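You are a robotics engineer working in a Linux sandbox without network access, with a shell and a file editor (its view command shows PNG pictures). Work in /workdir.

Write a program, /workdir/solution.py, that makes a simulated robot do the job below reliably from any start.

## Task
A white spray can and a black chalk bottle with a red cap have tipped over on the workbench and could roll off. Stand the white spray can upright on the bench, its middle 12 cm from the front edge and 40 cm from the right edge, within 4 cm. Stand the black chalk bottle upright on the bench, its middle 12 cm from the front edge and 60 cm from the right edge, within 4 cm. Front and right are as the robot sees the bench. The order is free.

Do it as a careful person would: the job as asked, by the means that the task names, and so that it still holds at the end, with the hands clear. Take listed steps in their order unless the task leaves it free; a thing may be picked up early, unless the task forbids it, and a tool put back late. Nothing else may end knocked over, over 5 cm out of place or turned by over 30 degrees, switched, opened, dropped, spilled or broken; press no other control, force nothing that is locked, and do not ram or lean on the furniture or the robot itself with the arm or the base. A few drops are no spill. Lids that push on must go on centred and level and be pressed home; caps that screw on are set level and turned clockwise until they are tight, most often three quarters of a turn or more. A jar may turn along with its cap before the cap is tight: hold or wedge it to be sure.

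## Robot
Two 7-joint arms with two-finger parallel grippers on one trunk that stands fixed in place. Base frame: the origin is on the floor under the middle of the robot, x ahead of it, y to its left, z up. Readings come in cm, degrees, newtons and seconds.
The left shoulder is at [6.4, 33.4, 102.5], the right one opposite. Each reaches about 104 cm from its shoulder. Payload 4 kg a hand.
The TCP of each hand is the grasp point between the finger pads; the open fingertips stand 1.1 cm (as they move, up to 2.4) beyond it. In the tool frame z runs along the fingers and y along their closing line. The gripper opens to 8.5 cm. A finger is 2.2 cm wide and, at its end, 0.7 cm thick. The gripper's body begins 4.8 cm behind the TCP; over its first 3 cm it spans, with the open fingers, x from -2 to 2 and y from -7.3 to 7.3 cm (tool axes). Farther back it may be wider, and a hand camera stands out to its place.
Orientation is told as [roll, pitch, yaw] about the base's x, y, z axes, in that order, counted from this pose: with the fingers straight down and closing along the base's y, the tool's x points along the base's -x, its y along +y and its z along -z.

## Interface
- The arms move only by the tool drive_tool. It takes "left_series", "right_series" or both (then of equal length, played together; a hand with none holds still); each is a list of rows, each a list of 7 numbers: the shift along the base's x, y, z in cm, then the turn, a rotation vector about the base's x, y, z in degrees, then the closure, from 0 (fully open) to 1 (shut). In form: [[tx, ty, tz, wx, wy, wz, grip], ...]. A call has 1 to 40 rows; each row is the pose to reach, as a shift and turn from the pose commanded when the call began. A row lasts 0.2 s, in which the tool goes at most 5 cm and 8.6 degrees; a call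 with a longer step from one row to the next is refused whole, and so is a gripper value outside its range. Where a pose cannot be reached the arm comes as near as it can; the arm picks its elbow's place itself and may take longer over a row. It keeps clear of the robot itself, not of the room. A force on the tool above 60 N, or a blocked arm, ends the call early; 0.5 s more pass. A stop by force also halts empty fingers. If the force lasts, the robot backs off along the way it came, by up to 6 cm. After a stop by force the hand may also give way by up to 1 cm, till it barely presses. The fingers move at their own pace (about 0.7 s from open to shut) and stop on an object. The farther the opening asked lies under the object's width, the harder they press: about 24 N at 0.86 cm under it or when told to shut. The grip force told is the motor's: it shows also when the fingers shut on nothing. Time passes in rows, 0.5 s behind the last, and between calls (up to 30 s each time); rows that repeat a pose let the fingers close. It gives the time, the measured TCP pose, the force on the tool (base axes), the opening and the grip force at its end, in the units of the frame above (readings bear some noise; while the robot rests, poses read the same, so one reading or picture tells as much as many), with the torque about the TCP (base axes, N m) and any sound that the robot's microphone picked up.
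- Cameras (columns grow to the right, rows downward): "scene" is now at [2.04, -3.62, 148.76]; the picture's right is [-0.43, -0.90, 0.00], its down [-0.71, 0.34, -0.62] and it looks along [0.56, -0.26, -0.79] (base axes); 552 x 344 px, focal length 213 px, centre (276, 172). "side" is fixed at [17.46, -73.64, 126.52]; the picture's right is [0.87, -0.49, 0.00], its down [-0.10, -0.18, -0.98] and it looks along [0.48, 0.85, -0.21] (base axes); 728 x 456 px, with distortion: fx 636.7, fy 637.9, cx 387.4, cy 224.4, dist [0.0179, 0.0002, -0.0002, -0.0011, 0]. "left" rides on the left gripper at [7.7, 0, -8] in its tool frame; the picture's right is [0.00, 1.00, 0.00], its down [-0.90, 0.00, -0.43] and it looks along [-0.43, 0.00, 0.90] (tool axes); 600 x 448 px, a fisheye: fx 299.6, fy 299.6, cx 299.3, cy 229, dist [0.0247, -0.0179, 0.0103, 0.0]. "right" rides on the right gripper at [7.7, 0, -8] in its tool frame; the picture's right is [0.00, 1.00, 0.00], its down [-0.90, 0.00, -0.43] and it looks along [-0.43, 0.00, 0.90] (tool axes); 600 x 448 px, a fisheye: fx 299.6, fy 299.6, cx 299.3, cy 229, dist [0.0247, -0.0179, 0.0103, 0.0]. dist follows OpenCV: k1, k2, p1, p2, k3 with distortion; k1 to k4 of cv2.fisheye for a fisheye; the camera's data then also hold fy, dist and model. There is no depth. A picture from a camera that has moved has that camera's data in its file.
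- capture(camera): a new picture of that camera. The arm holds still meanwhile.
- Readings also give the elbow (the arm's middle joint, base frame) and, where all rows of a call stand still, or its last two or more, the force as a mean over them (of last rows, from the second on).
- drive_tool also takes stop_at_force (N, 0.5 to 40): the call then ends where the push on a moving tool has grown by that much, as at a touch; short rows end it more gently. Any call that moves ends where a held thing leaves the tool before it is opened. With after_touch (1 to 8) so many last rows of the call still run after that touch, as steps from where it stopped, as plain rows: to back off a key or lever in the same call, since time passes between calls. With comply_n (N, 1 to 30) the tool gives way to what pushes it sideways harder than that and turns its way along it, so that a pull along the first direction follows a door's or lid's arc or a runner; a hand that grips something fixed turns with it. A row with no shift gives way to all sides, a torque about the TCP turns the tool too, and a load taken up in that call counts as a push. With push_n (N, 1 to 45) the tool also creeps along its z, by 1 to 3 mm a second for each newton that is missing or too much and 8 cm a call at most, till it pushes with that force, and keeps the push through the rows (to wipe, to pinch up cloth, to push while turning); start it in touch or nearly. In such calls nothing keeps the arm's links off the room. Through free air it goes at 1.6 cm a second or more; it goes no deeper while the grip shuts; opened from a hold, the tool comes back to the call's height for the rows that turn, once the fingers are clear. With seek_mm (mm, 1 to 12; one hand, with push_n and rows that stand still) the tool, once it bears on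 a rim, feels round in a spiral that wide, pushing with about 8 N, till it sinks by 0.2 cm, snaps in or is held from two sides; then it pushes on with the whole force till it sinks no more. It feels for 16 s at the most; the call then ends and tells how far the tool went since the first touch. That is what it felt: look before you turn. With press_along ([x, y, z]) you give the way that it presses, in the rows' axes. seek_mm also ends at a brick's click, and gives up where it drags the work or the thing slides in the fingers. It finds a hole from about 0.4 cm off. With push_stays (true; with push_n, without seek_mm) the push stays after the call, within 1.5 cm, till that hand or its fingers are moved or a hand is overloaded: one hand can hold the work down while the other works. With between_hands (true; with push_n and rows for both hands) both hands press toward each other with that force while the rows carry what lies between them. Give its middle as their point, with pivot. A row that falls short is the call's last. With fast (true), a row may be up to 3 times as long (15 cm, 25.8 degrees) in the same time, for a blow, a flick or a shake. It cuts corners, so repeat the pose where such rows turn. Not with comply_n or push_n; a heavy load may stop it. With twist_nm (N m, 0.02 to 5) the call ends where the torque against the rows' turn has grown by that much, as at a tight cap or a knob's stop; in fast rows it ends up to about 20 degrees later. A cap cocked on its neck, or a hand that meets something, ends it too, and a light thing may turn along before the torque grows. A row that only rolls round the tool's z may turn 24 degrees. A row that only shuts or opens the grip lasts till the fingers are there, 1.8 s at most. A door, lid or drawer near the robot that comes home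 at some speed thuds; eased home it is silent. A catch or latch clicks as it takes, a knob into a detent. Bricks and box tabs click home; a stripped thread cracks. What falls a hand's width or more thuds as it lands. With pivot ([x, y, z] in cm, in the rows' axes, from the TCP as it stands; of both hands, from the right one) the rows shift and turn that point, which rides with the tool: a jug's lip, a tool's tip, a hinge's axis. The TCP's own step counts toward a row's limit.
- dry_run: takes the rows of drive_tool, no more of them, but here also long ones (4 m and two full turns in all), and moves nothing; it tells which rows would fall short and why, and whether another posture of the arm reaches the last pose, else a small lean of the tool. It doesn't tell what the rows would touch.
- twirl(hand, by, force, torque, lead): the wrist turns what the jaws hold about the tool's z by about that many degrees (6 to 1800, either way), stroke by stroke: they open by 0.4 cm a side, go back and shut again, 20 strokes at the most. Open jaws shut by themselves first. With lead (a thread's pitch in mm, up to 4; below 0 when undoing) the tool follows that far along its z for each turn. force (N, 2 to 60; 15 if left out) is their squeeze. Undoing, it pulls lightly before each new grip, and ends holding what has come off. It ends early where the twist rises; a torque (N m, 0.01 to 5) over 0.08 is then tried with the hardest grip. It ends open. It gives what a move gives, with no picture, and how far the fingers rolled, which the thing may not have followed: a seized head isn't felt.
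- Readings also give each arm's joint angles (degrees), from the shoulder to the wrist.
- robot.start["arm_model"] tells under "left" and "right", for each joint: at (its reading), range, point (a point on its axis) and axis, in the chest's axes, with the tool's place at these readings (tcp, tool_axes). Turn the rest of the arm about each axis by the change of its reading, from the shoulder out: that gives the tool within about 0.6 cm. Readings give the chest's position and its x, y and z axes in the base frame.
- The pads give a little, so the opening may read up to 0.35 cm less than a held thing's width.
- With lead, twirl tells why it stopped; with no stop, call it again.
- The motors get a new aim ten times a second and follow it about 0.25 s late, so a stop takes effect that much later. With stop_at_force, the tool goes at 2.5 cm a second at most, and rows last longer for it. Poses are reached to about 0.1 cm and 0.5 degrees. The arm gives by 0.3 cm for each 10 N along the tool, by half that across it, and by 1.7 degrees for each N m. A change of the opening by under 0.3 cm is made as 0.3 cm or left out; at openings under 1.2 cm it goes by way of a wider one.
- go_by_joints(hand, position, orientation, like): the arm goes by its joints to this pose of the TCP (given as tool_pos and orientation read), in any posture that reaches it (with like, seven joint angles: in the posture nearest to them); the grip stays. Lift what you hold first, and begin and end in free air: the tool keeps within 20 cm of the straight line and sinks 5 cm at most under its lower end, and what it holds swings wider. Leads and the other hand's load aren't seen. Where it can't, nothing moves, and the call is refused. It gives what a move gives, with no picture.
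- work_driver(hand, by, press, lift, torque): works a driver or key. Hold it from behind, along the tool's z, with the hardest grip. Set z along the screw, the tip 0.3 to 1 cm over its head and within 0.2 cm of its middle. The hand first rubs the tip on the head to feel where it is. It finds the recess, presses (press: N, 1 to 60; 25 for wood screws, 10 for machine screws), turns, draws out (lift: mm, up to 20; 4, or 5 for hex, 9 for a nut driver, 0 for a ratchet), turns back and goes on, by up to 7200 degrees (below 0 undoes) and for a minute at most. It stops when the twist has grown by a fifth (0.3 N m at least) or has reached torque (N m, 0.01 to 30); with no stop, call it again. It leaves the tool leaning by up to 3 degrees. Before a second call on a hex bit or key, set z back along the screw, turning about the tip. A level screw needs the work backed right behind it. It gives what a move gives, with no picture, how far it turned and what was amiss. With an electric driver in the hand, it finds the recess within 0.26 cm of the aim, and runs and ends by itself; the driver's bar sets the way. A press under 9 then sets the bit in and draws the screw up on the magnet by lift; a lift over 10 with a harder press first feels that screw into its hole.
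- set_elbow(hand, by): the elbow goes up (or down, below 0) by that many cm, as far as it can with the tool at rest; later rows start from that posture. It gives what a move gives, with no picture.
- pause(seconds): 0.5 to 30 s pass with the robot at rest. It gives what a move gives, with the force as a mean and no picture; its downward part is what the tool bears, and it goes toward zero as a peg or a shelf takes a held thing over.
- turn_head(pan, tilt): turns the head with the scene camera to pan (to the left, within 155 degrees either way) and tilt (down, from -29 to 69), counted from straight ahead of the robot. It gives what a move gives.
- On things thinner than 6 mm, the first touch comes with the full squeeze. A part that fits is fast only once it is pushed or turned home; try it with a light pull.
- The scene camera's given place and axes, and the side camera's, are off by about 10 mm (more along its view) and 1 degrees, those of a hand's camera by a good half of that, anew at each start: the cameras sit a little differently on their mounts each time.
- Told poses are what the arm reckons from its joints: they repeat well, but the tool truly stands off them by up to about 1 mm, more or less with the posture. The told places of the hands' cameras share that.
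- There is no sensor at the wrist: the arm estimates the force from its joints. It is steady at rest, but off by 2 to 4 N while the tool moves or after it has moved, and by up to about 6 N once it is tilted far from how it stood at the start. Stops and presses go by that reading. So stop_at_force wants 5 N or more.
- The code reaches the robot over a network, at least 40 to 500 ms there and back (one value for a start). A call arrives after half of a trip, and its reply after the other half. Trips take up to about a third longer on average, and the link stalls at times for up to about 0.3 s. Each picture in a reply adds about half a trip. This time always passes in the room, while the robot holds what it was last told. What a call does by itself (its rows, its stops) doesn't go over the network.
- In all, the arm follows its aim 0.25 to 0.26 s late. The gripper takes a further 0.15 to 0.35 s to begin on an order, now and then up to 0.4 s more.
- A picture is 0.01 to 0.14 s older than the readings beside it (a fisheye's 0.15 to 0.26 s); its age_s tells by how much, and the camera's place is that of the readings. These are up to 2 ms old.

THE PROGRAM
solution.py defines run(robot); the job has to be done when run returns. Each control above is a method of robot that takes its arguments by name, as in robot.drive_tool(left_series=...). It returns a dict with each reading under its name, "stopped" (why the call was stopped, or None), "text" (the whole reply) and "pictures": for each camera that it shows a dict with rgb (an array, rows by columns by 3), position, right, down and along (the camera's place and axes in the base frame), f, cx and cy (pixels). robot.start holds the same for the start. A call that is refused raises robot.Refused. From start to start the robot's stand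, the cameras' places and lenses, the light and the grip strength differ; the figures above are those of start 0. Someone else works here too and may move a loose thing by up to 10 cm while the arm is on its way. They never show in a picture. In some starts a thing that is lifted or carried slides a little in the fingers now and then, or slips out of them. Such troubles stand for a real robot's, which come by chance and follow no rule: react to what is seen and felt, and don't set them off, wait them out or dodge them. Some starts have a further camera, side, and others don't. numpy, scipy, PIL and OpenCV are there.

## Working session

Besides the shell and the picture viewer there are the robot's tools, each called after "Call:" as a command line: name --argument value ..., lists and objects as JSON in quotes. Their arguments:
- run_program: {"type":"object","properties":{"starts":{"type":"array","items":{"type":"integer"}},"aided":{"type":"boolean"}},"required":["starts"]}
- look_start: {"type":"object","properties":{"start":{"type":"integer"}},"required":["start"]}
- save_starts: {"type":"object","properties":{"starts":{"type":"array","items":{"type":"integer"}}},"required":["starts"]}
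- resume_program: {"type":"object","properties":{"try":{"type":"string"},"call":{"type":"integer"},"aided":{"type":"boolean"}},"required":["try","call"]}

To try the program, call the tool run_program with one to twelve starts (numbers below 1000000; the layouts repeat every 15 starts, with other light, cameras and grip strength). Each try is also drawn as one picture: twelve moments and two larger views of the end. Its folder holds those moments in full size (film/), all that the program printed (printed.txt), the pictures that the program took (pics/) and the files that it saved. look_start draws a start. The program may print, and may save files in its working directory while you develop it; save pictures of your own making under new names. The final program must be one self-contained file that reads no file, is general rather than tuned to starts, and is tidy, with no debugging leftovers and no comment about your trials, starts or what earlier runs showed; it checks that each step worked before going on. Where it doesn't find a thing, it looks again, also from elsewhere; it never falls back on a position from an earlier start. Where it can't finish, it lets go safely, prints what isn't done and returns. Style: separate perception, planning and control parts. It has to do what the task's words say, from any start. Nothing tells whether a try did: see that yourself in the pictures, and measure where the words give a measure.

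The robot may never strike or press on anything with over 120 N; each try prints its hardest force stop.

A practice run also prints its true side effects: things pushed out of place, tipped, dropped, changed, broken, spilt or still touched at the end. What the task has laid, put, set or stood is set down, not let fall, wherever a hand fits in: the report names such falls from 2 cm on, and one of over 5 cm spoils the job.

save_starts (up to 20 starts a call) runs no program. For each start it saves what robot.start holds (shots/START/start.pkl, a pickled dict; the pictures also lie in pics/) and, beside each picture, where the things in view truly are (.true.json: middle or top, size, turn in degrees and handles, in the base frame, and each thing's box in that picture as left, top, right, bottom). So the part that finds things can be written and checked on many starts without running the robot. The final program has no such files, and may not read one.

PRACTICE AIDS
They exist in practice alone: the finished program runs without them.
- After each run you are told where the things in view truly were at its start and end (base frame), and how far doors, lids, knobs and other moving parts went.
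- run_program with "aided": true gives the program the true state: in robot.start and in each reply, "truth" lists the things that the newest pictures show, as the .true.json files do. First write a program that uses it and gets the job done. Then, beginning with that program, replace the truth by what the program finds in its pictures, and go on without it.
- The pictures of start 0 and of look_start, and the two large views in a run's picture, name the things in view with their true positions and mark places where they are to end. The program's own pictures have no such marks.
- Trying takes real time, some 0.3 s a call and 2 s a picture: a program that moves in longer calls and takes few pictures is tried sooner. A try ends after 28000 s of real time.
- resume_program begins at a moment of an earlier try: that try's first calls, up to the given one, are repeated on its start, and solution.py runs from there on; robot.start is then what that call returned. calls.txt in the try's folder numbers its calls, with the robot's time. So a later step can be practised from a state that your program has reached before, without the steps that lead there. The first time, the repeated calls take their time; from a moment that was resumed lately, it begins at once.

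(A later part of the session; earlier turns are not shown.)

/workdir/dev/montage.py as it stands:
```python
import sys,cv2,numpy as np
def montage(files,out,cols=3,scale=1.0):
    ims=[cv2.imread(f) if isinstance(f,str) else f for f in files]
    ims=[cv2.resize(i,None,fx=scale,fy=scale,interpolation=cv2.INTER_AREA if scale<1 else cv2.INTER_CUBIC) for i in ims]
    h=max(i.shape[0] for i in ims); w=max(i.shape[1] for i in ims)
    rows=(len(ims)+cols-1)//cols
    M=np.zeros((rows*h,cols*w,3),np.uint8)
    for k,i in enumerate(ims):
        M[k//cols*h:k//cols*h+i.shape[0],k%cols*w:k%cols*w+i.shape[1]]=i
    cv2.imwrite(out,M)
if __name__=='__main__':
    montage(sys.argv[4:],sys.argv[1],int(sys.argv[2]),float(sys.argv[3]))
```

```bash
cd /workdir && cat dev/common.py && cat dev/build.py && ls runs/022_start3113/pics && ls src && wc -l src/* && sed -n 262,828p solution.py
```

```text
import pickle,glob,time,sys
sys.path.insert(0,'/workdir/dev')
from montage import montage
for f in sorted(glob.glob('/workdir/src/[a-e]*.py')): exec(compile(open(f).read(),f,'exec'))
note=lambda *a: print(*a) if VERBOSE else 0
VERBOSE=False
np.set_printoptions(precision=2,suppress=True,linewidth=170)
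def rpose(r,h): return Pose(np.array(r[h+'_tool_pos']),Rotation.from_euler('xyz',r[h+'_orientation'],degrees=True).as_matrix()@FINGERS_DOWN)
def load(path):
    D=pickle.load(open(path,'rb'))
    for l in D['log']:
        h=l['camera']; r=l['readings']
        l['view']=View(h,l['picture'],[rpose(r,h).place(p) for p in gripper_parts(r[h+'_opening'])[:5]])
    D['truth']={t['name']+(str(t['size'][0]) if 'offcut' in t['name'] else ''):t for l in D['log'] for t in l['truth']}
    return D
LOGS=sorted(glob.glob('/workdir/runs/00[45]_*/log.pkl'))
def true_things(tr):
    out={}
    for sh,n,c,h in ((CAN,'fly spray can','fly spray cap',11.8),(BOTTLE,'chalk bottle','chalk bottle cap',5.35)):
        y=np.radians(tr[n]['yaw']); a=np.array([-np.sin(y),np.cos(y),0]); out[sh.name]=Thing(sh,np.array(tr[n]['centre'])-a*h,a)
    return out
def ready(p):
    D=load(p); z,e=pickle.load(open(p.replace('log.pkl','cal.pkl'),'rb'))
    for l in D['log']: l['view'].correct(e[l['camera']],0.3); l['view'].balance(z)
    D['z']=z; return D
def hcolor(H,grid,tr,scale=2):
    im=cv2.applyColorMap(np.clip(np.sqrt(np.maximum(H,0)/28)*255,0,255).astype('uint8'),cv2.COLORMAP_TURBO)
    im=cv2.resize(im,None,fx=scale,fy=scale,interpolation=cv2.INTER_NEAREST); cell=grid[1,0,0]-grid[0,0,0]
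    for n,t in tr.items():
        if 'size' in t and 'centre' in t:
            sz=t['size']; y=np.radians(t['yaw'])
            if t['tilt']==90: sz=[sz[0],sz[2]]
            c=np.array([[-1,-1],[1,-1],[1,1],[-1,1]])*np.array(sz[:2])/2@np.array([[np.cos(y),np.sin(y)],[-np.sin(y),np.cos(y)]])+t['centre'][:2]
            uv=((c-grid[0,0,:2])/cell+.5)[:,::-1]*scale
            cv2.polylines(im,[uv.astype(np.int32)],True,(255,255,255),1)
    return im[::-1,::-1].copy()
def overlay(v,things,crop=None,half=130,scale=2):
    im=np.clip(v.picture['rgb'][...,::-1].astype(float)*(0.7+0.3*v.lens.clear[...,None]),0,255).astype('uint8')
    im=cv2.resize(im,None,fx=scale,fy=scale,interpolation=cv2.INTER_CUBIC)
    rays=v.lens.all_rays@v.pose.R.T
    for th,col in zip(things,[(0,255,0),(255,0,255),(255,255,0),(0,255,255)]):
        for g in ray_gaps(th,v.pose.p,rays):
            m=(cv2.resize(g.astype('float32').clip(-3,3),None,fx=scale,fy=scale)<0).astype('uint8')
            cv2.drawContours(im,cv2.findContours(m,cv2.RETR_LIST,cv2.CHAIN_APPROX_NONE)[0],-1,col,1)
    if crop is not None:
        c=v.pixels(crop[None])[0]*scale; im=cv2.getRectSubPix(im,(2*half*scale,)*2,(float(round(c[0])),float(round(c[1]))))
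    return im
def err(th,tr):
    d=th.at(th.shape.length/2)-tr.middle; n=np.cross(UP,tr.axis)
    return np.array([d@tr.axis,d@n,d[2],np.degrees(th.axis@n),np.degrees(th.axis[2])])
exec(open('/workdir/dev/debug.py').read().replace('def note(','def note_('))
def run_log(name):
    D=pickle.load(open(glob.glob(f'/workdir/runs/{name}*/log.pkl')[0],'rb')); D['z'],err_,wood=D['cal']
    class Lazy(dict):
        def __missing__(s,i):
            l=D['log'][i]; h=l['camera']; r=l['readings']
            v=View(h,l['picture'],l['solids']); v.correct(err_[h],0.3); v.balance(D['z'],wood[h]); v.tool=rpose(r,l['holder'] or h)
            v.truth={t['name']:t for t in l['truth']}; s[i]=v; return v
    D['V']=Lazy(); return D
import glob,sys
final='final' in sys.argv
s='\n\n\n'.join(open(f).read().strip('\n') for f in sorted(glob.glob('/workdir/src/*.py')))+'\n'
if final: s=''.join(l for l in s.splitlines(True) if '#DEBUG' not in l)
else: s+=open('/workdir/dev/debug.py').read()
s+=''.join(open(f'/workdir/dev/{a}.py').read() for a in sys.argv[1:] if a.startswith('sc_'))
compile(s,'solution.py','exec'); open('/workdir/solution.py','w').write(s); print(len(s.splitlines()),'lines')
000_left.json
000_left.png
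000_right.json
000_right.png
000_scene.json
000_scene.png
000_side.json
000_side.png
006_left.json
006_left.png
008_left.json
008_left.png
011_left.json
011_left.png
013_left.json
013_left.png
016_left.json
016_left.png
019_right.json
019_right.png
022_right.json
022_right.png
024_right.json
024_right.png
027_right.json
027_right.png
029_right.json
029_right.png
a_geometry.py
b_gripper.py
c1_camera.py
c2_calib.py
c4_sweep.py
c4b_edges.py
c4c_relief.py
c5_things.py
c6_scene.py
d1_arms.py
d2_moves.py
e_control.py
f_job.py
  229 src/a_geometry.py
   31 src/b_gripper.py
   97 src/c1_camera.py
   70 src/c2_calib.py
   48 src/c4_sweep.py
   42 src/c4b_edges.py
   65 src/c4c_relief.py
  192 src/c5_things.py
   55 src/c6_scene.py
  207 src/d1_arms.py
  259 src/d2_moves.py
   93 src/e_control.py
  352 src/f_job.py
 1740 total
# ======================================================================================
# Perception
# ======================================================================================

class Lens:
    """Maps between a camera's own axes and its pixels; `clear` marks the pixels that show the room."""

    def __init__(self, picture):
        self.focal = np.array([picture["f"], picture.get("fy", picture["f"])])
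        self.centre = np.array([picture["cx"], picture["cy"]])
        self.size = np.array(picture["rgb"].shape[1::-1])
        self.slants = np.linspace(0, 1.45, 400)
        if picture.get("model") == "fisheye":
            self.radii = self.slants * np.polyval([*picture["dist"][::-1], 1.0], self.slants ** 2)
            widest = 1.0
        else:
            self.radii, widest = np.tan(self.slants), 1.4
        self.all_rays = self.rays(np.stack(np.meshgrid(*map(np.arange, self.size)), -1)).astype(np.float32)
        self.clear = self.all_rays[..., 2] > np.cos(widest)

    def pixels(self, points):
        aside = np.maximum(np.hypot(points[..., 0], points[..., 1]), 1e-9)
        radius = np.interp(np.arctan2(aside, points[..., 2]), self.slants, self.radii)
        return points[..., :2] * (radius / aside)[..., None] * self.focal + self.centre

    def rays(self, pixels):
        flat = (pixels - self.centre) / self.focal
        slant = np.interp(norm(flat), self.radii, self.slants)[..., None]
        return np.concatenate([unit(flat) * np.sin(slant), np.cos(slant)], -1)

    def sees(self, points):
        pixels = np.rint(self.pixels(points)).astype(int)
        inside = np.clip(pixels, 1, self.size - 2)
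        return (pixels == inside).all(-1) & self.clear[inside[..., 1], inside[..., 0]]

    def block(self, solids, margin):
        """Mark as hidden what lies behind convex solids, each given as points in the camera's axes."""
        hidden = np.zeros(self.clear.shape, np.uint8)
        spikes = np.concatenate([np.eye(3), -np.eye(3)]) * margin
        for points in solids:
            points = (points[:, None] + spikes).reshape(-1, 3)
            points = points[points[:, 2] > 0.3]
            if len(points) > 2:
                cv2.fillConvexPoly(hidden, cv2.convexHull(self.pixels(points).astype(np.int32)), 1)
        self.clear = self.clear & (hidden == 0)


class View:
    """One picture with the pose it was taken from and the robot's own solids at that time."""

    def __init__(self, camera, picture, solids):
        self.camera, self.picture, self.solids = camera, picture, solids
        self.rgb = cv2.GaussianBlur(picture["rgb"].astype(np.float32), (0, 0), 0.7)
        axes = np.column_stack([picture["right"], picture["down"], picture["along"]])
        self.told = Pose(np.array(picture["position"], float), Rotation.from_matrix(axes).as_matrix())
        self.correct(np.zeros(6), 0.9)

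    def moved(self, error):
        """The camera's pose if its mount is off by this shift and turn (in its own axes)."""
        return Pose(self.told.p + self.told.R @ error[:3], self.told.R @ turn(error[3:]))

    def correct(self, error, margin):
        self.pose, self.lens = self.moved(error), Lens(self.picture)
        self.lens.block([self.pose.local(points) for points in self.solids], margin)

    def pixels(self, points):
        return self.lens.pixels((points - self.pose.p) @ self.pose.R)

    def sees(self, points):
        return self.lens.sees((points - self.pose.p) @ self.pose.R)

    def sample(self, image, points):
        """Values of an image of this view at a 2-d array of points, and where they are seen."""
        pixels = self.pixels(points).astype(np.float32)
        seen = cv2.remap(self.lens.clear.view(np.uint8), pixels, None, cv2.INTER_NEAREST)
        return cv2.remap(image, pixels, None, cv2.INTER_LINEAR, borderMode=cv2.BORDER_REPLICATE), seen > 0

    def without(self, things):
        """The same view, but blind to the pixels that show these things."""
        view = copy.copy(self)
        view.lens = copy.copy(self.lens)
        for thing in things:
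            gaps = ray_gaps(thing, self.pose.p, self.lens.all_rays @ self.pose.R.T)
            view.lens.clear = view.lens.clear & (np.minimum(*gaps) > 0.25)
        return view

    def balance(self, top, wood=None):
        """Log colours relative to the bench's wood, which fills most of the view near the camera."""
        logs = np.log(self.rgb + 8)
        ahead = np.r_[max(self.pose.p[0], 60.0), self.pose.p[1]]
        values, seen = self.sample(logs, flat_grid(ahead - (15, 40), ahead + (15, 40), 1.0, top))
        if wood is not None:
            seen &= np.ptp(values - wood, axis=-1) < 0.15
            values, seen = np.concatenate([values[seen], np.tile(wood, (30, 1))]), slice(None)
        self.wood = np.median(values[seen], 0)
        self.colours = (logs - self.wood).astype(np.float32)


def flat_grid(low, high, cell, height):
    """Points of a level grid; rows run along x and columns along y."""
    x, y = np.meshgrid(np.arange(low[0], high[0], cell), np.arange(low[1], high[1], cell), indexing="ij")
    return np.stack([x, y, np.full_like(x, height)], -1)


def blur(image, sigma):
    return cv2.GaussianBlur(image, (0, 0), sigma)


def texture(rgb, seen, sigma):
    """Local contrast of the brightness, free of exposure and soft shadows."""
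    bright = np.log(rgb @ np.float32([0.2, 0.4, 0.4]) + 12)
    weight = seen.astype(np.float32)
    cover = blur(weight, sigma) + 1e-4
    detail = (bright - blur(bright * weight, sigma) / cover) * weight
    return detail / np.sqrt(blur(detail ** 2, sigma) / cover + 0.006 ** 2)


def match_marks(views):
    """Marks seen in two views, as rows of (view, view) and of (ray, ray) in the cameras' axes."""
    finder, found = cv2.SIFT_create(2500, contrastThreshold=0.02, edgeThreshold=15), []
    for view in views:
        eye = view.pose.p
        grid = flat_grid(eye - 62, eye + 62, 0.2, eye[2] - 45)
        rgb, seen = view.sample(view.rgb, grid)
        image = np.clip(128 + 45 * texture(rgb, seen, 8), 0, 255).astype(np.uint8)
        marks, traits = finder.detectAndCompute(image, cv2.erode(seen.view(np.uint8), np.ones((13, 13))))
        places = grid[0, 0] + np.array([[m.pt[1] - 0.25, m.pt[0] - 0.25, 0] for m in marks]).reshape(-1, 3) * 0.2
        found.append((unit(places - eye) @ view.pose.R, np.radians([m.angle for m in marks]), traits))
    pairs, rays = [], []
    for i, j in itertools.combinations(range(len(views)), 2):
        (rays_i, angles_i, traits_i), (rays_j, angles_j, traits_j) = found[i], found[j]
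        if min(len(rays_i), len(rays_j)) < 2 or not 5 < norm(views[i].pose.p - views[j].pose.p) < 60:
            continue
        for best, second in cv2.BFMatcher().knnMatch(traits_i, traits_j, k=2):
            aligned = np.cos(angles_i[best.queryIdx] - angles_j[best.trainIdx]) > 0.95
            if aligned and best.distance < 0.8 * second.distance:
                pairs.append((i, j))
                rays.append((rays_i[best.queryIdx], rays_j[best.trainIdx]))
    return np.array(pairs, int).reshape(-1, 2), np.array(rays).reshape(-1, 2, 3)


def calibrate(views):
    """The bench's height and each camera's mount error, from marks on the bench that views share."""
    cameras = sorted({view.camera for view in views})
    pairs, rays = match_marks(views)

    def mismatch(unknown, use):
        errors = dict(zip(cameras, unknown[1:].reshape(-1, 6)))
        poses = chain(*(view.moved(errors[view.camera]) for view in views))[pairs[use]]
        lines = apply(poses.R, rays[use])
        hits = poses.p + lines * ((unknown[0] - poses.p[..., 2]) / lines[..., 2])[..., None]
        return (hits[:, 0] - hits[:, 1])[:, :2]

    told = np.zeros(6 * len(cameras))
    heights = np.arange(45.0, min(view.pose.p[2] for view in views) - 15, 0.5)
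    votes = [(norm(mismatch(np.r_[height, told], slice(None))) < 1.2).sum() for height in heights]
    unknown = np.r_[heights[np.argmax(votes)], told]
    spread = np.tile([0.6] * 3 + [0.012] * 3, len(cameras))
    for limit in (2.5, 1.0, 0.4, 0.25):
        use = norm(mismatch(unknown, slice(None))) < limit
        if use.sum() < 40:
            raise Trouble("the bench top is not in sight")
        unknown = optimize.least_squares(lambda u: np.r_[mismatch(u, use).ravel(), 0.1 * u[1:] / spread],
                                         unknown, loss="cauchy", f_scale=limit / 3).x
    return unknown[0], dict(zip(cameras, unknown[1:].reshape(-1, 6)))


def agreement(views, layers, grid, window):
    """How the views agree on a surface at the grid: correlation, colour, colour spread and number of views."""
    count, total, squares = (np.zeros(grid.shape[:2] + (4,), np.float32) for _ in range(3))
    for view, layer in zip(views, layers):
        values, seen = view.sample(layer, grid)
        values *= seen[..., None]
        count += seen[..., None]
        total += values
        squares += values ** 2
    others = np.maximum(count - 1, 0)
    shared = blur(((total ** 2 - squares) / np.maximum(count, 1))[..., 0], window)
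    whole = blur((others * squares / np.maximum(count, 1))[..., 0], window)
    variance = (squares - total ** 2 / np.maximum(count, 1)) / np.maximum(others, 1)
    colour = (total / np.maximum(count, 1))[..., 1:]
    return shared / (whole + 0.05), colour, np.sqrt(np.maximum(variance[..., 1:], 0).mean(-1)), count[..., 0]


def matching_layers(view):
    return np.dstack([texture(view.rgb, view.lens.clear, 4), view.colours])


def smooth_costs(costs, step_cost, jump_cost):
    """Semi-global smoothing of a cost volume (rows by columns by heights)."""
    total = np.zeros_like(costs)
    for axis, direction in itertools.product((0, 1), (1, -1)):
        lines, sums = (np.moveaxis(volume, axis, 0)[::direction] for volume in (costs, total))
        run = np.zeros_like(lines[0])
        for line, out in zip(lines, sums):
            run -= run.min(-1, keepdims=True)
            run = line + np.minimum(np.minimum(run, ndimage.minimum_filter1d(run, 3) + step_cost), jump_cost)
            out += run
    return total


def sweep_heights(views, grid, highest):
    """Height of the surface over each point of a grid on the bench."""
< truncated lines 325-395 >
...adius)) for radius in self.RADII], -1)
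                                   for change in (cv2.dilate, cv2.erode))
        self.bare = ndimage.distance_transform_edt(np.pad(self.heights < 1.0, 1))[1:-1, 1:-1] * self.CELL

    def cells(self, points):
        index = np.rint((points[..., :2] - self.grid[0, 0, :2]) / self.CELL).astype(int)
        return tuple(np.moveaxis(np.clip(index, 0, np.array(self.heights.shape) - 1), -1, 0))

    def survey(self, views, corner):
        """Map the whole bench coarsely.

        Tall clutter may overhang, so it is taken as taller and wider. The room beside the bench is not mapped;
        it is taken as full up to a little over the top.
        """
        heights = sweep_heights(views, self.grid[::2, ::2], 28.0).repeat(2, 0).repeat(2, 1)
        heights *= on_bench(corner, self.grid)
        tall = cv2.dilate(cv2.erode(np.uint8(heights > 9), self.disc(2.0)), self.disc(6.0))
        back, left, _ = np.moveaxis(corner.local(self.grid), -1, 0)
        self.heights = np.max([heights, 26.0 * tall, 10.0 * (back > 0) * (left < 1.5)], 0).astype(np.float32)
        self.refresh()

    def refine(self, views, thing, corner):
        """Map the low clutter next to a thing finely."""
        (top_row, bottom_row), (left, right) = self.cells(thing.middle + np.array([[-22.0], [22.0]]))
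        patch = np.s_[top_row:bottom_row, left:right]
        grid, old = self.grid[patch], self.heights[patch]
        near = (thing.distance(grid) < 7.0) & on_bench(corner, grid) & (old < 20.0)
        self.heights[patch] = np.where(near, sweep_heights(views, grid, 9.0), old)
        self.refresh()

    def clearance(self, points):
        """Distance from each point to the surface, negative under it."""
        def distance(rises):
            return np.sqrt((np.maximum(rises, 0) ** 2 + np.float32(self.RADII) ** 2).min(-1))

        heights = (points[..., 2:] - self.top).astype(np.float32)
        room = np.minimum(distance(heights - self.grown[self.cells(points)]), 11.0)
        under = room == 0
        room[under] = -distance(self.shrunk[self.cells(points[under])] - heights[under])
        return room - np.sign(room) * self.CELL / 2

    def headroom(self, points, radius):
        """How high each point is over the highest clutter within a radius (one of RADII)."""
        return points[..., 2] - self.top - self.grown[..., self.RADII.index(radius)][self.cells(points)]

    def bare_around(self, points):
        """How far the bench is bare round the spot under each point."""
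        return self.bare[self.cells(points)]


def likeness(view, shape, upright=False):
    """For each pixel, how much it looks like any part of the shape, and like its cap.

    An upright bottle mirrors the wood, so dark brown counts for it; next to a lying one that is shadow.
    """
    red, green, blue = np.moveaxis(view.colours, -1, 0)
    if shape is CAN:
        pale = ramp(blue - red, 0.11, 0.28) * ramp(np.maximum(green, blue), -0.8, -0.45)
        return np.dstack([pale, pale])
    brown = 0.3 * ramp(green, -0.7, -1.3) if upright else 0.11 * ramp(green, -0.9, -1.3)
    black = ramp(blue - red + brown, 0.06, 0.2) * ramp(green, 0.0, -0.35)
    cap = ramp(red - green + 0.6 * np.minimum(blue - green, 0.2), 0.27, 0.45)
    return np.dstack([np.maximum(black, cap), cap])


def ray_gaps(thing, eyes, rays):
    """By how much rays pass the thing's body and its cap; negative where they hit."""
    offset = eyes - thing.base
    height, climb = dot(offset, thing.axis), dot(rays, thing.axis)
    climb = np.where(np.abs(climb) < 1e-4, 1e-4, climb)
    aside, drift = offset - height[..., None] * thing.axis, rays - climb[..., None] * thing.axis
    square, cross, pace = dot(aside, aside), dot(aside, drift), dot(drift, drift) + 1e-9

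    def radial(distance):
        distance = np.maximum(distance, 0)
        return np.sqrt(np.maximum(square + 2 * cross * distance + pace * distance ** 2, 0))

    nearest = np.maximum(-cross / pace, 0)
    passing, gaps = height + climb * nearest, []
    for profile in (thing.shape.body, thing.shape.cap):
        heights, radii = np.array(profile).T
        gap = np.maximum(radial(nearest) - np.interp(passing, heights, radii),
                         np.maximum(heights[0] - passing, passing - heights[-1]))
        for ring, radius in profile:
            gap = np.minimum(gap, radial((ring - height) / climb) - radius)
        gaps.append(gap)
    return gaps


def silhouette(thing, eyes, rays, softness):
    """Soft masks of the whole thing, but for the can's mirroring base, and of the visible part of its cap."""
    body, cap = (ramp(gap, softness, -softness) for gap in ray_gaps(thing, eyes, rays))
    whole, climb = np.minimum(body + cap, 1), dot(rays, thing.axis)
    if thing.shape is CAN:
        depth = dot(thing.base - eyes, thing.axis)
        gap = norm(eyes + rays * (depth / np.maximum(climb, 1e-3))[:, None] - thing.base) - thing.shape.radius
        whole *= np.where(depth > 0, ramp(gap, -softness, softness), 1)
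    return whole, np.where(climb < 0, cap, cap * (1 - body))


def pixels_near(thing, views, band, others=()):
    """A sample of the pixels on the thing and in a band round it: eyes, rays, likenesses and those of the backdrop."""
    samples = []
    for view in views:
        rays, looks = view.lens.all_rays @ view.pose.R.T, likeness(view, thing.shape, not thing.lies)
        gaps, clear = np.minimum(*ray_gaps(thing, view.pose.p, rays)), view.lens.clear.copy()
        for other in others:
            if norm(other.middle - view.pose.p) < norm(thing.middle - view.pose.p):
                near = clear & (gaps < 2 * band)
                clear[near] = np.minimum(*ray_gaps(other, view.pose.p, rays[near])) > 0.4
        ring = np.float32(clear & (gaps > 0.7 * band) & (gaps < 2 * band))
        reach = 0.7 * band * view.lens.focal[0] / norm(thing.middle - view.pose.p)
        backdrop = blur(np.float32(looks[..., 0]) * ring, reach) / (blur(ring, reach) + 1e-3)
        index = np.random.default_rng(0).permutation(np.flatnonzero(clear & (gaps < band)))[:3000]
        samples.append((np.tile(view.pose.p, (len(index), 1)), rays.reshape(-1, 3)[index],
                        looks.reshape(-1, 2)[index], backdrop.ravel()[index]))
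    return [np.concatenate(column) for column in zip(*samples)]


def fit_thing(guess, views, leeway, axes=np.eye(3), others=()):
    """The pose near the guess whose outline fits the pictures best, and a match from 0 to 1.

    leeway: the shifts and turns to expect along and about the given axes.
    """
    def posed(change):
        axis = turn(axes @ change[3:]) @ guess.axis
        return Thing(guess.shape, guess.middle + axes @ change[:3] - axis * guess.shape.length / 2, axis)

    def misfit(scaled):
        whole, cap = silhouette(posed(scaled * leeway), eyes, rays, softness)
        parts = [whole + (1 - whole) * backdrop - looks[:, 0]] + ([cap - looks[:, 1]] if guess.shape is BOTTLE else [])
        return np.concatenate(parts + [1.5 * scaled])

    scaled = np.zeros(6)
    for band, softness in ((3.0, 0.9), (1.2, 0.2)):
        eyes, rays, looks, backdrop = pixels_near(posed(scaled * leeway), views, band, others)
        if len(rays) < 150:
            return guess, 0.0
        scaled = optimize.least_squares(misfit, scaled, max_nfev=25, xtol=1e-4, ftol=1e-5).x
    thing = posed(scaled * leeway)
    whole, cap = silhouette(thing, eyes, rays, softness)

    def mean(values, weights):
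        return (values @ weights + 0.6 * 20) / (weights.sum() + 20)

    fill = min(mean(looks[:, 0], whole), mean(looks[:, 1], cap) + 0.1)
    return thing, float(fill - looks[:, 0] @ (1 - whole) / ((1 - whole).sum() + 20))


def cap_contrast(thing, views):
    """How much darker the can is at its cap and the seam under it than at its base; negative if it is the other way."""
    inward, angle = np.meshgrid(np.arange(1.2, 6.2, 0.1), np.linspace(-1.1, 1.1, 20))
    contrasts = []
    for view in views:
        around = heading(angle) @ frame(thing.axis, view.pose.p - thing.middle).T * thing.shape.radius
        ends = [view.sample(view.colours, thing.at(height) + around)
                for height in (inward, thing.shape.length - inward)]
        rows = np.all([seen for _, seen in ends], (0, 2))
        if rows.sum() > 8:
            base, cap = (np.percentile(colours[rows].mean(-1), (30, 50), axis=0) for colours, _ in ends)
            contrasts.append(np.median(base[0]) - np.median(cap[0]) + base[1].min() - cap[1].min())
    return np.mean(contrasts) if contrasts else 0.0


def spot_candidates(shape, views, corner, low, high, count):
    """The likeliest poses of the shape, lying or standing on the bench, between two points."""
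    cell, likes, layers = 0.5, [likeness(view, shape) for view in views], {}
    grid = flat_grid(low, high, cell, corner.p[2])

    def layer(height):
        if height not in layers:
            values, seen = map(np.array, zip(*(v.sample(like, grid + UP * height) for v, like in zip(views, likes))))
            layers[height] = blur((values * seen[..., None]).sum(0) / (seen.sum(0)[..., None] + 0.3), 0.7)
        return layers[height]

    def mean_at(points, part):
        total = 0
        for x, y, z in points:
            total += cv2.warpAffine(layer(round(z, 1))[..., part], np.float32([[1, 0, -y / cell], [0, 1, -x / cell]]),
                                    grid.shape[1::-1], flags=cv2.INTER_NEAREST)
        return total / len(points)

    def rows(heights, radii, angles):
        return np.array([(r * np.cos(a), r * np.sin(a), h) for h, r in zip(heights, radii) for a in angles])

    along, found = np.linspace(0.8, shape.length - 0.8, 8), []
    for axis in [*heading(np.arange(36) * np.pi / 18), UP]:
        standing = bool(axis[2] > 0.5)
        base = UP * 0.0 if standing else UP * shape.radius - axis * shape.length / 2
        pose = Pose(base, frame(axis, np.array([1.0, 0, 0]) if standing else np.cross(UP, axis)))
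        angles = np.arange(4) * np.pi / 2 if standing else (0, np.pi)
        around = rows(along, shape.radius_at(along) + 2.0, angles)
        ends = np.array([[0, 0, -2.5], [0, 0, shape.length + 2.5]])[standing:]
        score = (np.minimum(mean_at(pose.place(rows(along, shape.radius_at(along) * 0.6, angles)), 0),
                            mean_at(pose.place(rows([shape.length - 1.1], [0.5], angles)), 1) + 0.1)
                 - 0.5 * mean_at(pose.place(around), 0) - 0.2 * mean_at(pose.place(ends), 0)) * on_bench(corner, grid)
        for _ in range(count):
            row, column = np.unravel_index(score.argmax(), score.shape)
            found.append((score[row, column], Thing(shape, grid[row, column] + base, axis)))
            score[max(row - 12, 0):row + 13, max(column - 12, 0):column + 13] = -1
    best = []
    for score, thing in sorted(found, key=lambda entry: -entry[0]):
        if score > 0.2 and all(norm(thing.middle - other.middle) > 4.0 for other in best):
            best.append(thing)
    return best[:count]


FREE_LEEWAY = np.array([3.0, 3.0, 0.8, 0.12, 0.12, 0.5])
RESTING_LEEWAY = np.array([2.0, 2.0, 0.005, 0.001, 0.001, 0.3])
HELD_LEEWAY = np.array([1.0, 0.05, 1.0, 0.01, 0.25, 0.01])


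def resting(thing, top):
    """The nearest pose in which the thing lies or stands flat on the bench."""
    axis, height = (unit(level(thing.axis)), thing.shape.radius) if thing.lies else (UP, thing.shape.length / 2)
    return Thing(thing.shape, level(thing.middle) + UP * (top + height) - axis * thing.shape.length / 2, axis)


def find_thing(shape, views, corner, low, high, others=()):
    """The shape's pose on the bench between two points, or None."""
    def credit(thing, match):
        """A match counts only if more than one view shows the thing, and less if it sinks into the bench."""
        seen = sum(view.sees(thing.skin()).mean() for view in views)
        return (seen > 1.5) * (match - 0.1 * max(corner.p[2] - 0.5 - thing.skin()[:, 2].min(), 0))

    fits = [fit_thing(guess, views, FREE_LEEWAY, others=others)
            for guess in spot_candidates(shape, views, corner, low, high, 3)]
    credits = [credit(*fit) for fit in fits]
    if max(credits, default=0.0) < 0.58:
        return None
    thing = fits[np.argmax(credits)][0]
    flat = resting(thing, corner.p[2])
    if flat.offset_from(thing) < 1.5:
        thing = fit_thing(flat, views, RESTING_LEEWAY, others=others)[0]
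    if shape is CAN and cap_contrast(thing, views) < 0:
        return Thing(shape, thing.at(shape.length), -thing.axis)
    return thing


class Scene:
    """What is known of the bench and the things on it, all from this run's pictures."""

    def __init__(self, views):
        self.top, self.errors = calibrate(views)
        for view in views:
            view.correct(self.errors[view.camera], 0.3)
            view.balance(self.top)
        self.wood = {camera: np.median([view.wood for view in views if view.camera == camera], 0)
                     for camera in self.errors}
        self.corner = find_corner(views, self.top)
        if self.corner is None:
            raise Trouble("the bench's front right corner is not in sight")
        self.things = {}
        for shape in SHAPES:
            self.search(shape, views)
        self.relief = Relief(self.top)
        self.relief.survey([view.without(self.known()) for view in views], self.corner)

    def known(self, but=None):
        return [thing for shape, thing in self.things.items() if thing and shape is not but]

    def adopt(self, view):
        view.correct(self.errors[view.camera], 0.3)
        view.balance(self.top, self.wood[view.camera])
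        return view

    def goal(self, shape):
        return Thing(shape, self.corner.p + self.corner.R @ (*shape.place, 0.0), UP)

    def is_in_place(self, shape):
        thing = self.things[shape]
        return bool(thing) and thing.tilt < 0.12 and norm(thing.middle - self.goal(shape).middle) < 3.2

    def height_of(self, thing):
        return thing.skin()[:, 2].min() - self.top

    def settle(self, thing):
        """Expect a thing that was let go to rest on the bench right under where it was."""
        self.things[thing.shape] = resting(thing, self.top)

    def search(self, shape, views):
        """Look for a thing on all of the bench that the arms can reach."""
        low = self.corner.p - (10, 0, 0)
        self.things[shape] = find_thing(shape, views, self.corner, low, low + (72, 150, 0), self.known(shape))

    def locate(self, shape, views, near):
        """Look for a thing round a point, in close views; these also map the clutter next to it."""
        thing = self.things[shape] = find_thing(shape, views, self.corner, near - 26, near + 26, self.known(shape))
        if thing and norm(level(thing.middle - near)) < 6.0:
            self.relief.refine([view.without(self.known()) for view in views], thing, self.corner)
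            return True
        return False
```

```bash
cd /workdir && cat src/c4_sweep.py src/c4b_edges.py && ls -t runs/*/log.pkl | head -5 && cat dev/debug.py | head -60 && cat dev/t_rand.py | head -60
```

```text
def agreement(views, layers, grid, window):
    """How the views agree on a surface at the grid: correlation, colour, colour spread and number of views."""
    count, total, squares = (np.zeros(grid.shape[:2] + (4,), np.float32) for _ in range(3))
    for view, layer in zip(views, layers):
        values, seen = view.sample(layer, grid)
        values *= seen[..., None]
        count += seen[..., None]
        total += values
        squares += values ** 2
    others = np.maximum(count - 1, 0)
    shared = blur(((total ** 2 - squares) / np.maximum(count, 1))[..., 0], window)
    whole = blur((others * squares / np.maximum(count, 1))[..., 0], window)
    variance = (squares - total ** 2 / np.maximum(count, 1)) / np.maximum(others, 1)
    colour = (total / np.maximum(count, 1))[..., 1:]
    return shared / (whole + 0.05), colour, np.sqrt(np.maximum(variance[..., 1:], 0).mean(-1)), count[..., 0]


def matching_layers(view):
    return np.dstack([texture(view.rgb, view.lens.clear, 4), view.colours])


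def smooth_costs(costs, step_cost, jump_cost):
    """Semi-global smoothing of a cost volume (rows by columns by heights)."""
    total = np.zeros_like(costs)
    for axis, direction in itertools.product((0, 1), (1, -1)):
        lines, sums = (np.moveaxis(volume, axis, 0)[::direction] for volume in (costs, total))
        run = np.zeros_like(lines[0])
        for line, out in zip(lines, sums):
            run -= run.min(-1, keepdims=True)
            run = line + np.minimum(np.minimum(run, ndimage.minimum_filter1d(run, 3) + step_cost), jump_cost)
            out += run
    return total


def sweep_heights(views, grid, highest):
    """Height of the surface over each point of a grid on the bench."""
    layers = [matching_layers(view) for view in views]
    heights = np.arange(0, highest, 0.4, dtype=np.float32)
    costs = []
    for height in heights:
        correlation, colour, spread, count = agreement(views, layers, grid + UP * height, 1.6)
        not_wood = ramp(np.maximum(np.ptp(colour, axis=-1), -0.3 * colour[..., 1]), 0.15, 0.35)
        support = np.maximum(ramp(correlation, 0.1, 0.9), 0.6 * not_wood) * blur(ramp(spread, 0.3, 0.05), 0.8)
        trust = ramp(count, 1, 4)
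        costs.append(trust * (1 - support) + (1 - trust) * 0.75 + 0.006 * height)
    best = smooth_costs(np.stack(costs, -1).astype(np.float32), 0.3, 1.8).argmin(-1)
    return cv2.medianBlur(heights[best], 5)


def on_bench(corner, points):
    return (corner.local(points)[..., :2] > 1.5).all(-1)


def find_corner(views, top):
    """The bench's front right corner, with x to the back and y to the left along its edges; or None."""
    layers, cell = [matching_layers(view) for view in views], 0.25
    grid = flat_grid((15, -120), (95, 20), cell, top)
    correlation, _, _, count = agreement(views, layers, grid, 2.5)
    evidence = np.where(count >= 3, np.clip(correlation - 0.4, -0.3, 0.3), 0).astype(np.float32)

    def strip(corner, low, high):
        """Evidence for the bench top in a rectangle given in the corner's axes."""
        cells = (corner.place(flat_grid(low, high, cell, 0.0)) - grid[0, 0]) / cell
        return cv2.remap(evidence, cells[..., 1::-1].astype(np.float32), None, cv2.INTER_LINEAR)

    def best_corner(angle):
        middle = Pose(grid.mean((0, 1)), turn(UP * angle))
        behind = strip(middle, (-40, -70), (40, 70))[::-1, ::-1].cumsum(0).cumsum(1)[::-1, ::-1]
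        score = behind[:-80] - 0.8 * behind[80:]
        row, column = np.unravel_index(score.argmax(), score.shape)
        return score[row, column], middle.shifted(middle.R @ (row * cell - 40, column * cell - 70, 0))

    corner = max(map(best_corner, np.radians(np.arange(-25, 25.1, 0.5))), key=lambda entry: entry[0])[1]
    if (strip(corner, (1, 1), (12, 30)).mean() < 0.1 or strip(corner, (-6, 0), (-1, 30)).mean() > -0.1
            or strip(corner, (0, -6), (12, -1)).mean() > -0.1):
        return None

    def sharpest(corner, axis, length):
        """The greatest change of colour across an edge near to where it is expected, and the corner moved there."""
        across, along = np.meshgrid(np.arange(-1.5, 2.0, 0.1), np.arange(1.0, length, 0.5), indexing="ij")
        points = corner.p + across[..., None] * corner.R[:, axis] + along[..., None] * corner.R[:, 1 - axis]
        colours, seen = map(np.array, zip(*(view.sample(view.colours, points) for view in views)))
        steps = norm((np.diff(colours, axis=1) * seen.all(1)[:, None, :, None]).sum((0, 2)))
        return steps.max(), corner.shifted(corner.R[:, axis] * (across[steps.argmax(), 0] + 0.05))

    trials = [Pose(corner.p + corner.R[:, 0] * 35 * angle, turn(UP * angle) @ corner.R)
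              for angle in np.radians(np.arange(-3.5, 3.6, 0.2))]
    corner = max((sharpest(trial, 0, 70.0) for trial in trials), key=lambda entry: entry[0])[1]
    return sharpest(corner, 1, 12.0)[1]
runs/017_start20/log.pkl
runs/017_start24/log.pkl
runs/017_start23/log.pkl
runs/017_start21/log.pkl
runs/016_start19/log.pkl


import pickle, time
np.set_printoptions(precision=2, suppress=True, linewidth=170)
LOG = dict(log=[], truth={}, notes=[])
def start_log(job):
    LOG['log'].clear(); LOG['truth'].clear(); LOG['notes'].clear()
    LOG['job'] = job; LOG['start'] = {k: v for k, v in job.hands.robot.start.items() if k != 'pictures'}
    def picture(camera):
        c = job.hands.robot.capture(camera=camera)
        LOG['now'] = c.get('truth') or []
        if not LOG['log']: note('keys', list(c))
        LOG['truth'].update({t['name']: t for t in LOG['now']})
        return c['pictures'][camera]
    job.hands.picture = picture
    LOG['drives'] = []; drive0 = job.hands.drive
    def drive(hand, rows, **o):
        q0, p0 = job.hands.joints(hand), job.hands.pose(hand)
        st = drive0(hand, rows, **o)
        LOG['drives'].append(dict(hand=hand, q0=q0, p=p0.p, R=p0.R, rows=np.array(rows), q1=job.hands.joints(hand), stopped=st, text=job.hands.readings['text']))
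        if st and 'as much as was asked' not in st or 'out of reach' in job.hands.readings['text'] or 'sound' in job.hands.readings['text']: note('!!', st, [l for l in job.hands.readings['text'].splitlines() if 'reach' in l or 'sound' in l])
        return st
    job.hands.drive = drive
def record(job, view):
    LOG['log'].append(dict(camera=view.camera, picture=view.picture, truth=LOG['now'], solids=view.solids, holder=job.holder, held=job.held and (job.held.shape.name, job.held.base, job.held.axis),
                           readings={k: v for k, v in job.hands.readings.items() if k != 'pictures'}))
def note(*a):
    line = f"{LOG['job'].hands.readings['time_s']:.0f}s v{len(LOG['log']) - 1} " + ' '.join(map(str, a))
    LOG['notes'].append(line); open('notes.txt', 'a').write(line + '\n')
def true_thing(shape, tr=None):
    tr = tr or LOG['truth']
    n, c, h = ('fly spray can', 'fly spray cap', 11.8) if shape is CAN else ('chalk bottle', 'chalk bottle cap', 5.35)
    if n not in tr: return None
    t = tr[n]; y, tilt = np.radians([t['yaw'], t['tilt']])
    a = np.array([-np.sin(y) * np.sin(tilt), np.cos(y) * np.sin(tilt), np.cos(tilt)])
    if c in tr:
        d = np.array(tr[c]['centre']) - t['centre']
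        if abs(norm(d) - (11.2 if shape is CAN else 4.8)) < 0.4 and unit(d) @ a < 0.9995: a = unit(unit(level(d)) * np.sin(tilt) + UP * np.cos(tilt))
    return Thing(shape, np.array(t['centre']) - a * h, a)
def versus(thing):
    if thing is None: return 'None'
    s = f"{thing.shape.name.split()[-1]} {thing.middle.round(1)} {thing.axis.round(2)}"
    t = true_thing(thing.shape)
    if t is not None: s += f" err {(thing.middle - t.middle).round(2)} {np.degrees(norm(swing(thing.axis, t.axis))):.1f}deg"
    h = LOG['job'].holder
    if t is not None and h:
        r = t.seen_from(LOG['job'].hands.pose(h)); s += f" inhand {r.at(r.shape.balance).round(1)} {np.degrees(np.arcsin(r.axis[1:])).round(1)}"
    return s
def describe(m, th):
    z = m.grasp.R[:, 2]; r = unit(-z + th.axis * (z @ th.axis)); e = m.carry[-1]
    return f"{m.hand} c{m.cost:.1f} t{np.degrees(np.arcsin(-z@th.axis)):.0f} phi{np.degrees(np.arcsin(r@np.cross(UP,th.axis))):.0f} cam{np.sign(m.grasp.R[:,0]@th.axis):.0f} s{(m.grasp.p-th.base)@th.axis:.1f} b{(m.grasp.p-th.base)@r:.1f} o{m.opening:.1f} endz{e.R[:,2].round(2)} tgt{m.target.middle.round(0)}{m.target.axis.round(1)}"
def save_log():
    sc = LOG['job'].scene
    pickle.dump(dict(start=LOG['start'], log=LOG['log'], drives=LOG['drives'], cal=sc and (sc.top, sc.errors, sc.wood), corner=sc and (sc.corner.p, sc.corner.R), heights=sc and sc.relief.heights), open('log.pkl', 'wb'))
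from t_route import *
import re
name,which,seed,N=sys.argv[1],sys.argv[2],int(sys.argv[3]),int(sys.argv[4])
D,job,R,corner,(can,bot)=scene_of(name); g=Thing(CAN,corner.p+corner.R@(*CAN.place,0.),UP)
rng=np.random.default_rng(seed); th0,oth=(can,bot) if which=='can' else (bot,g); k=0
mode=sys.argv[5] if len(sys.argv)>5 else 'near'
while k<N:
    if mode=='near': mid=th0.middle+heading(rng.uniform(0,7))*rng.uniform(3,10); ax=turn(UP*rng.uniform(-.6,.6))@th0.axis
    elif mode=='any': mid=np.r_[corner.p[0]+rng.uniform(5,36),corner.p[1]+rng.uniform(25,85),th0.middle[2]]; ax=heading(rng.uniform(0,7))
    else: mid=np.r_[corner.p[:2]+th0.shape.place+heading(rng.uniform(0,7))[:2]*rng.uniform(4,10),R.top+th0.shape.length/2]; ax=UP
    th=Thing(th0.shape,mid-ax*th0.shape.length/2,ax)
    if R.clearance(th.skin(24)+UP*0.9).min()<0.3 or oth.distance(th.skin()).min()<0.3: continue
    k+=1
    ob={h:Obstacles(R,[oth],parked(job,OTHER[h])[2]) for h in HANDS}; goal=Thing(th.shape,corner.p+corner.R@(*th.shape.place,0.),UP)
    t=time.time(); P=MovePlanner(job.arms,{h:parked(job,h)[1] for h in HANDS},ob,[]); m=next(P.moves(th,goal,corner),None)
    print(which,mid[:2].round(),round(np.degrees(np.arctan2(ax[1],ax[0]))),f'{time.time()-t:.0f}s',(re.sub(r' endz.*tgt\[.*\]\[',' [',describe(m,th)) if m else 'NONE '+str([len(x.cost) for x in P.grasps(th).values()])),flush=True)
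```

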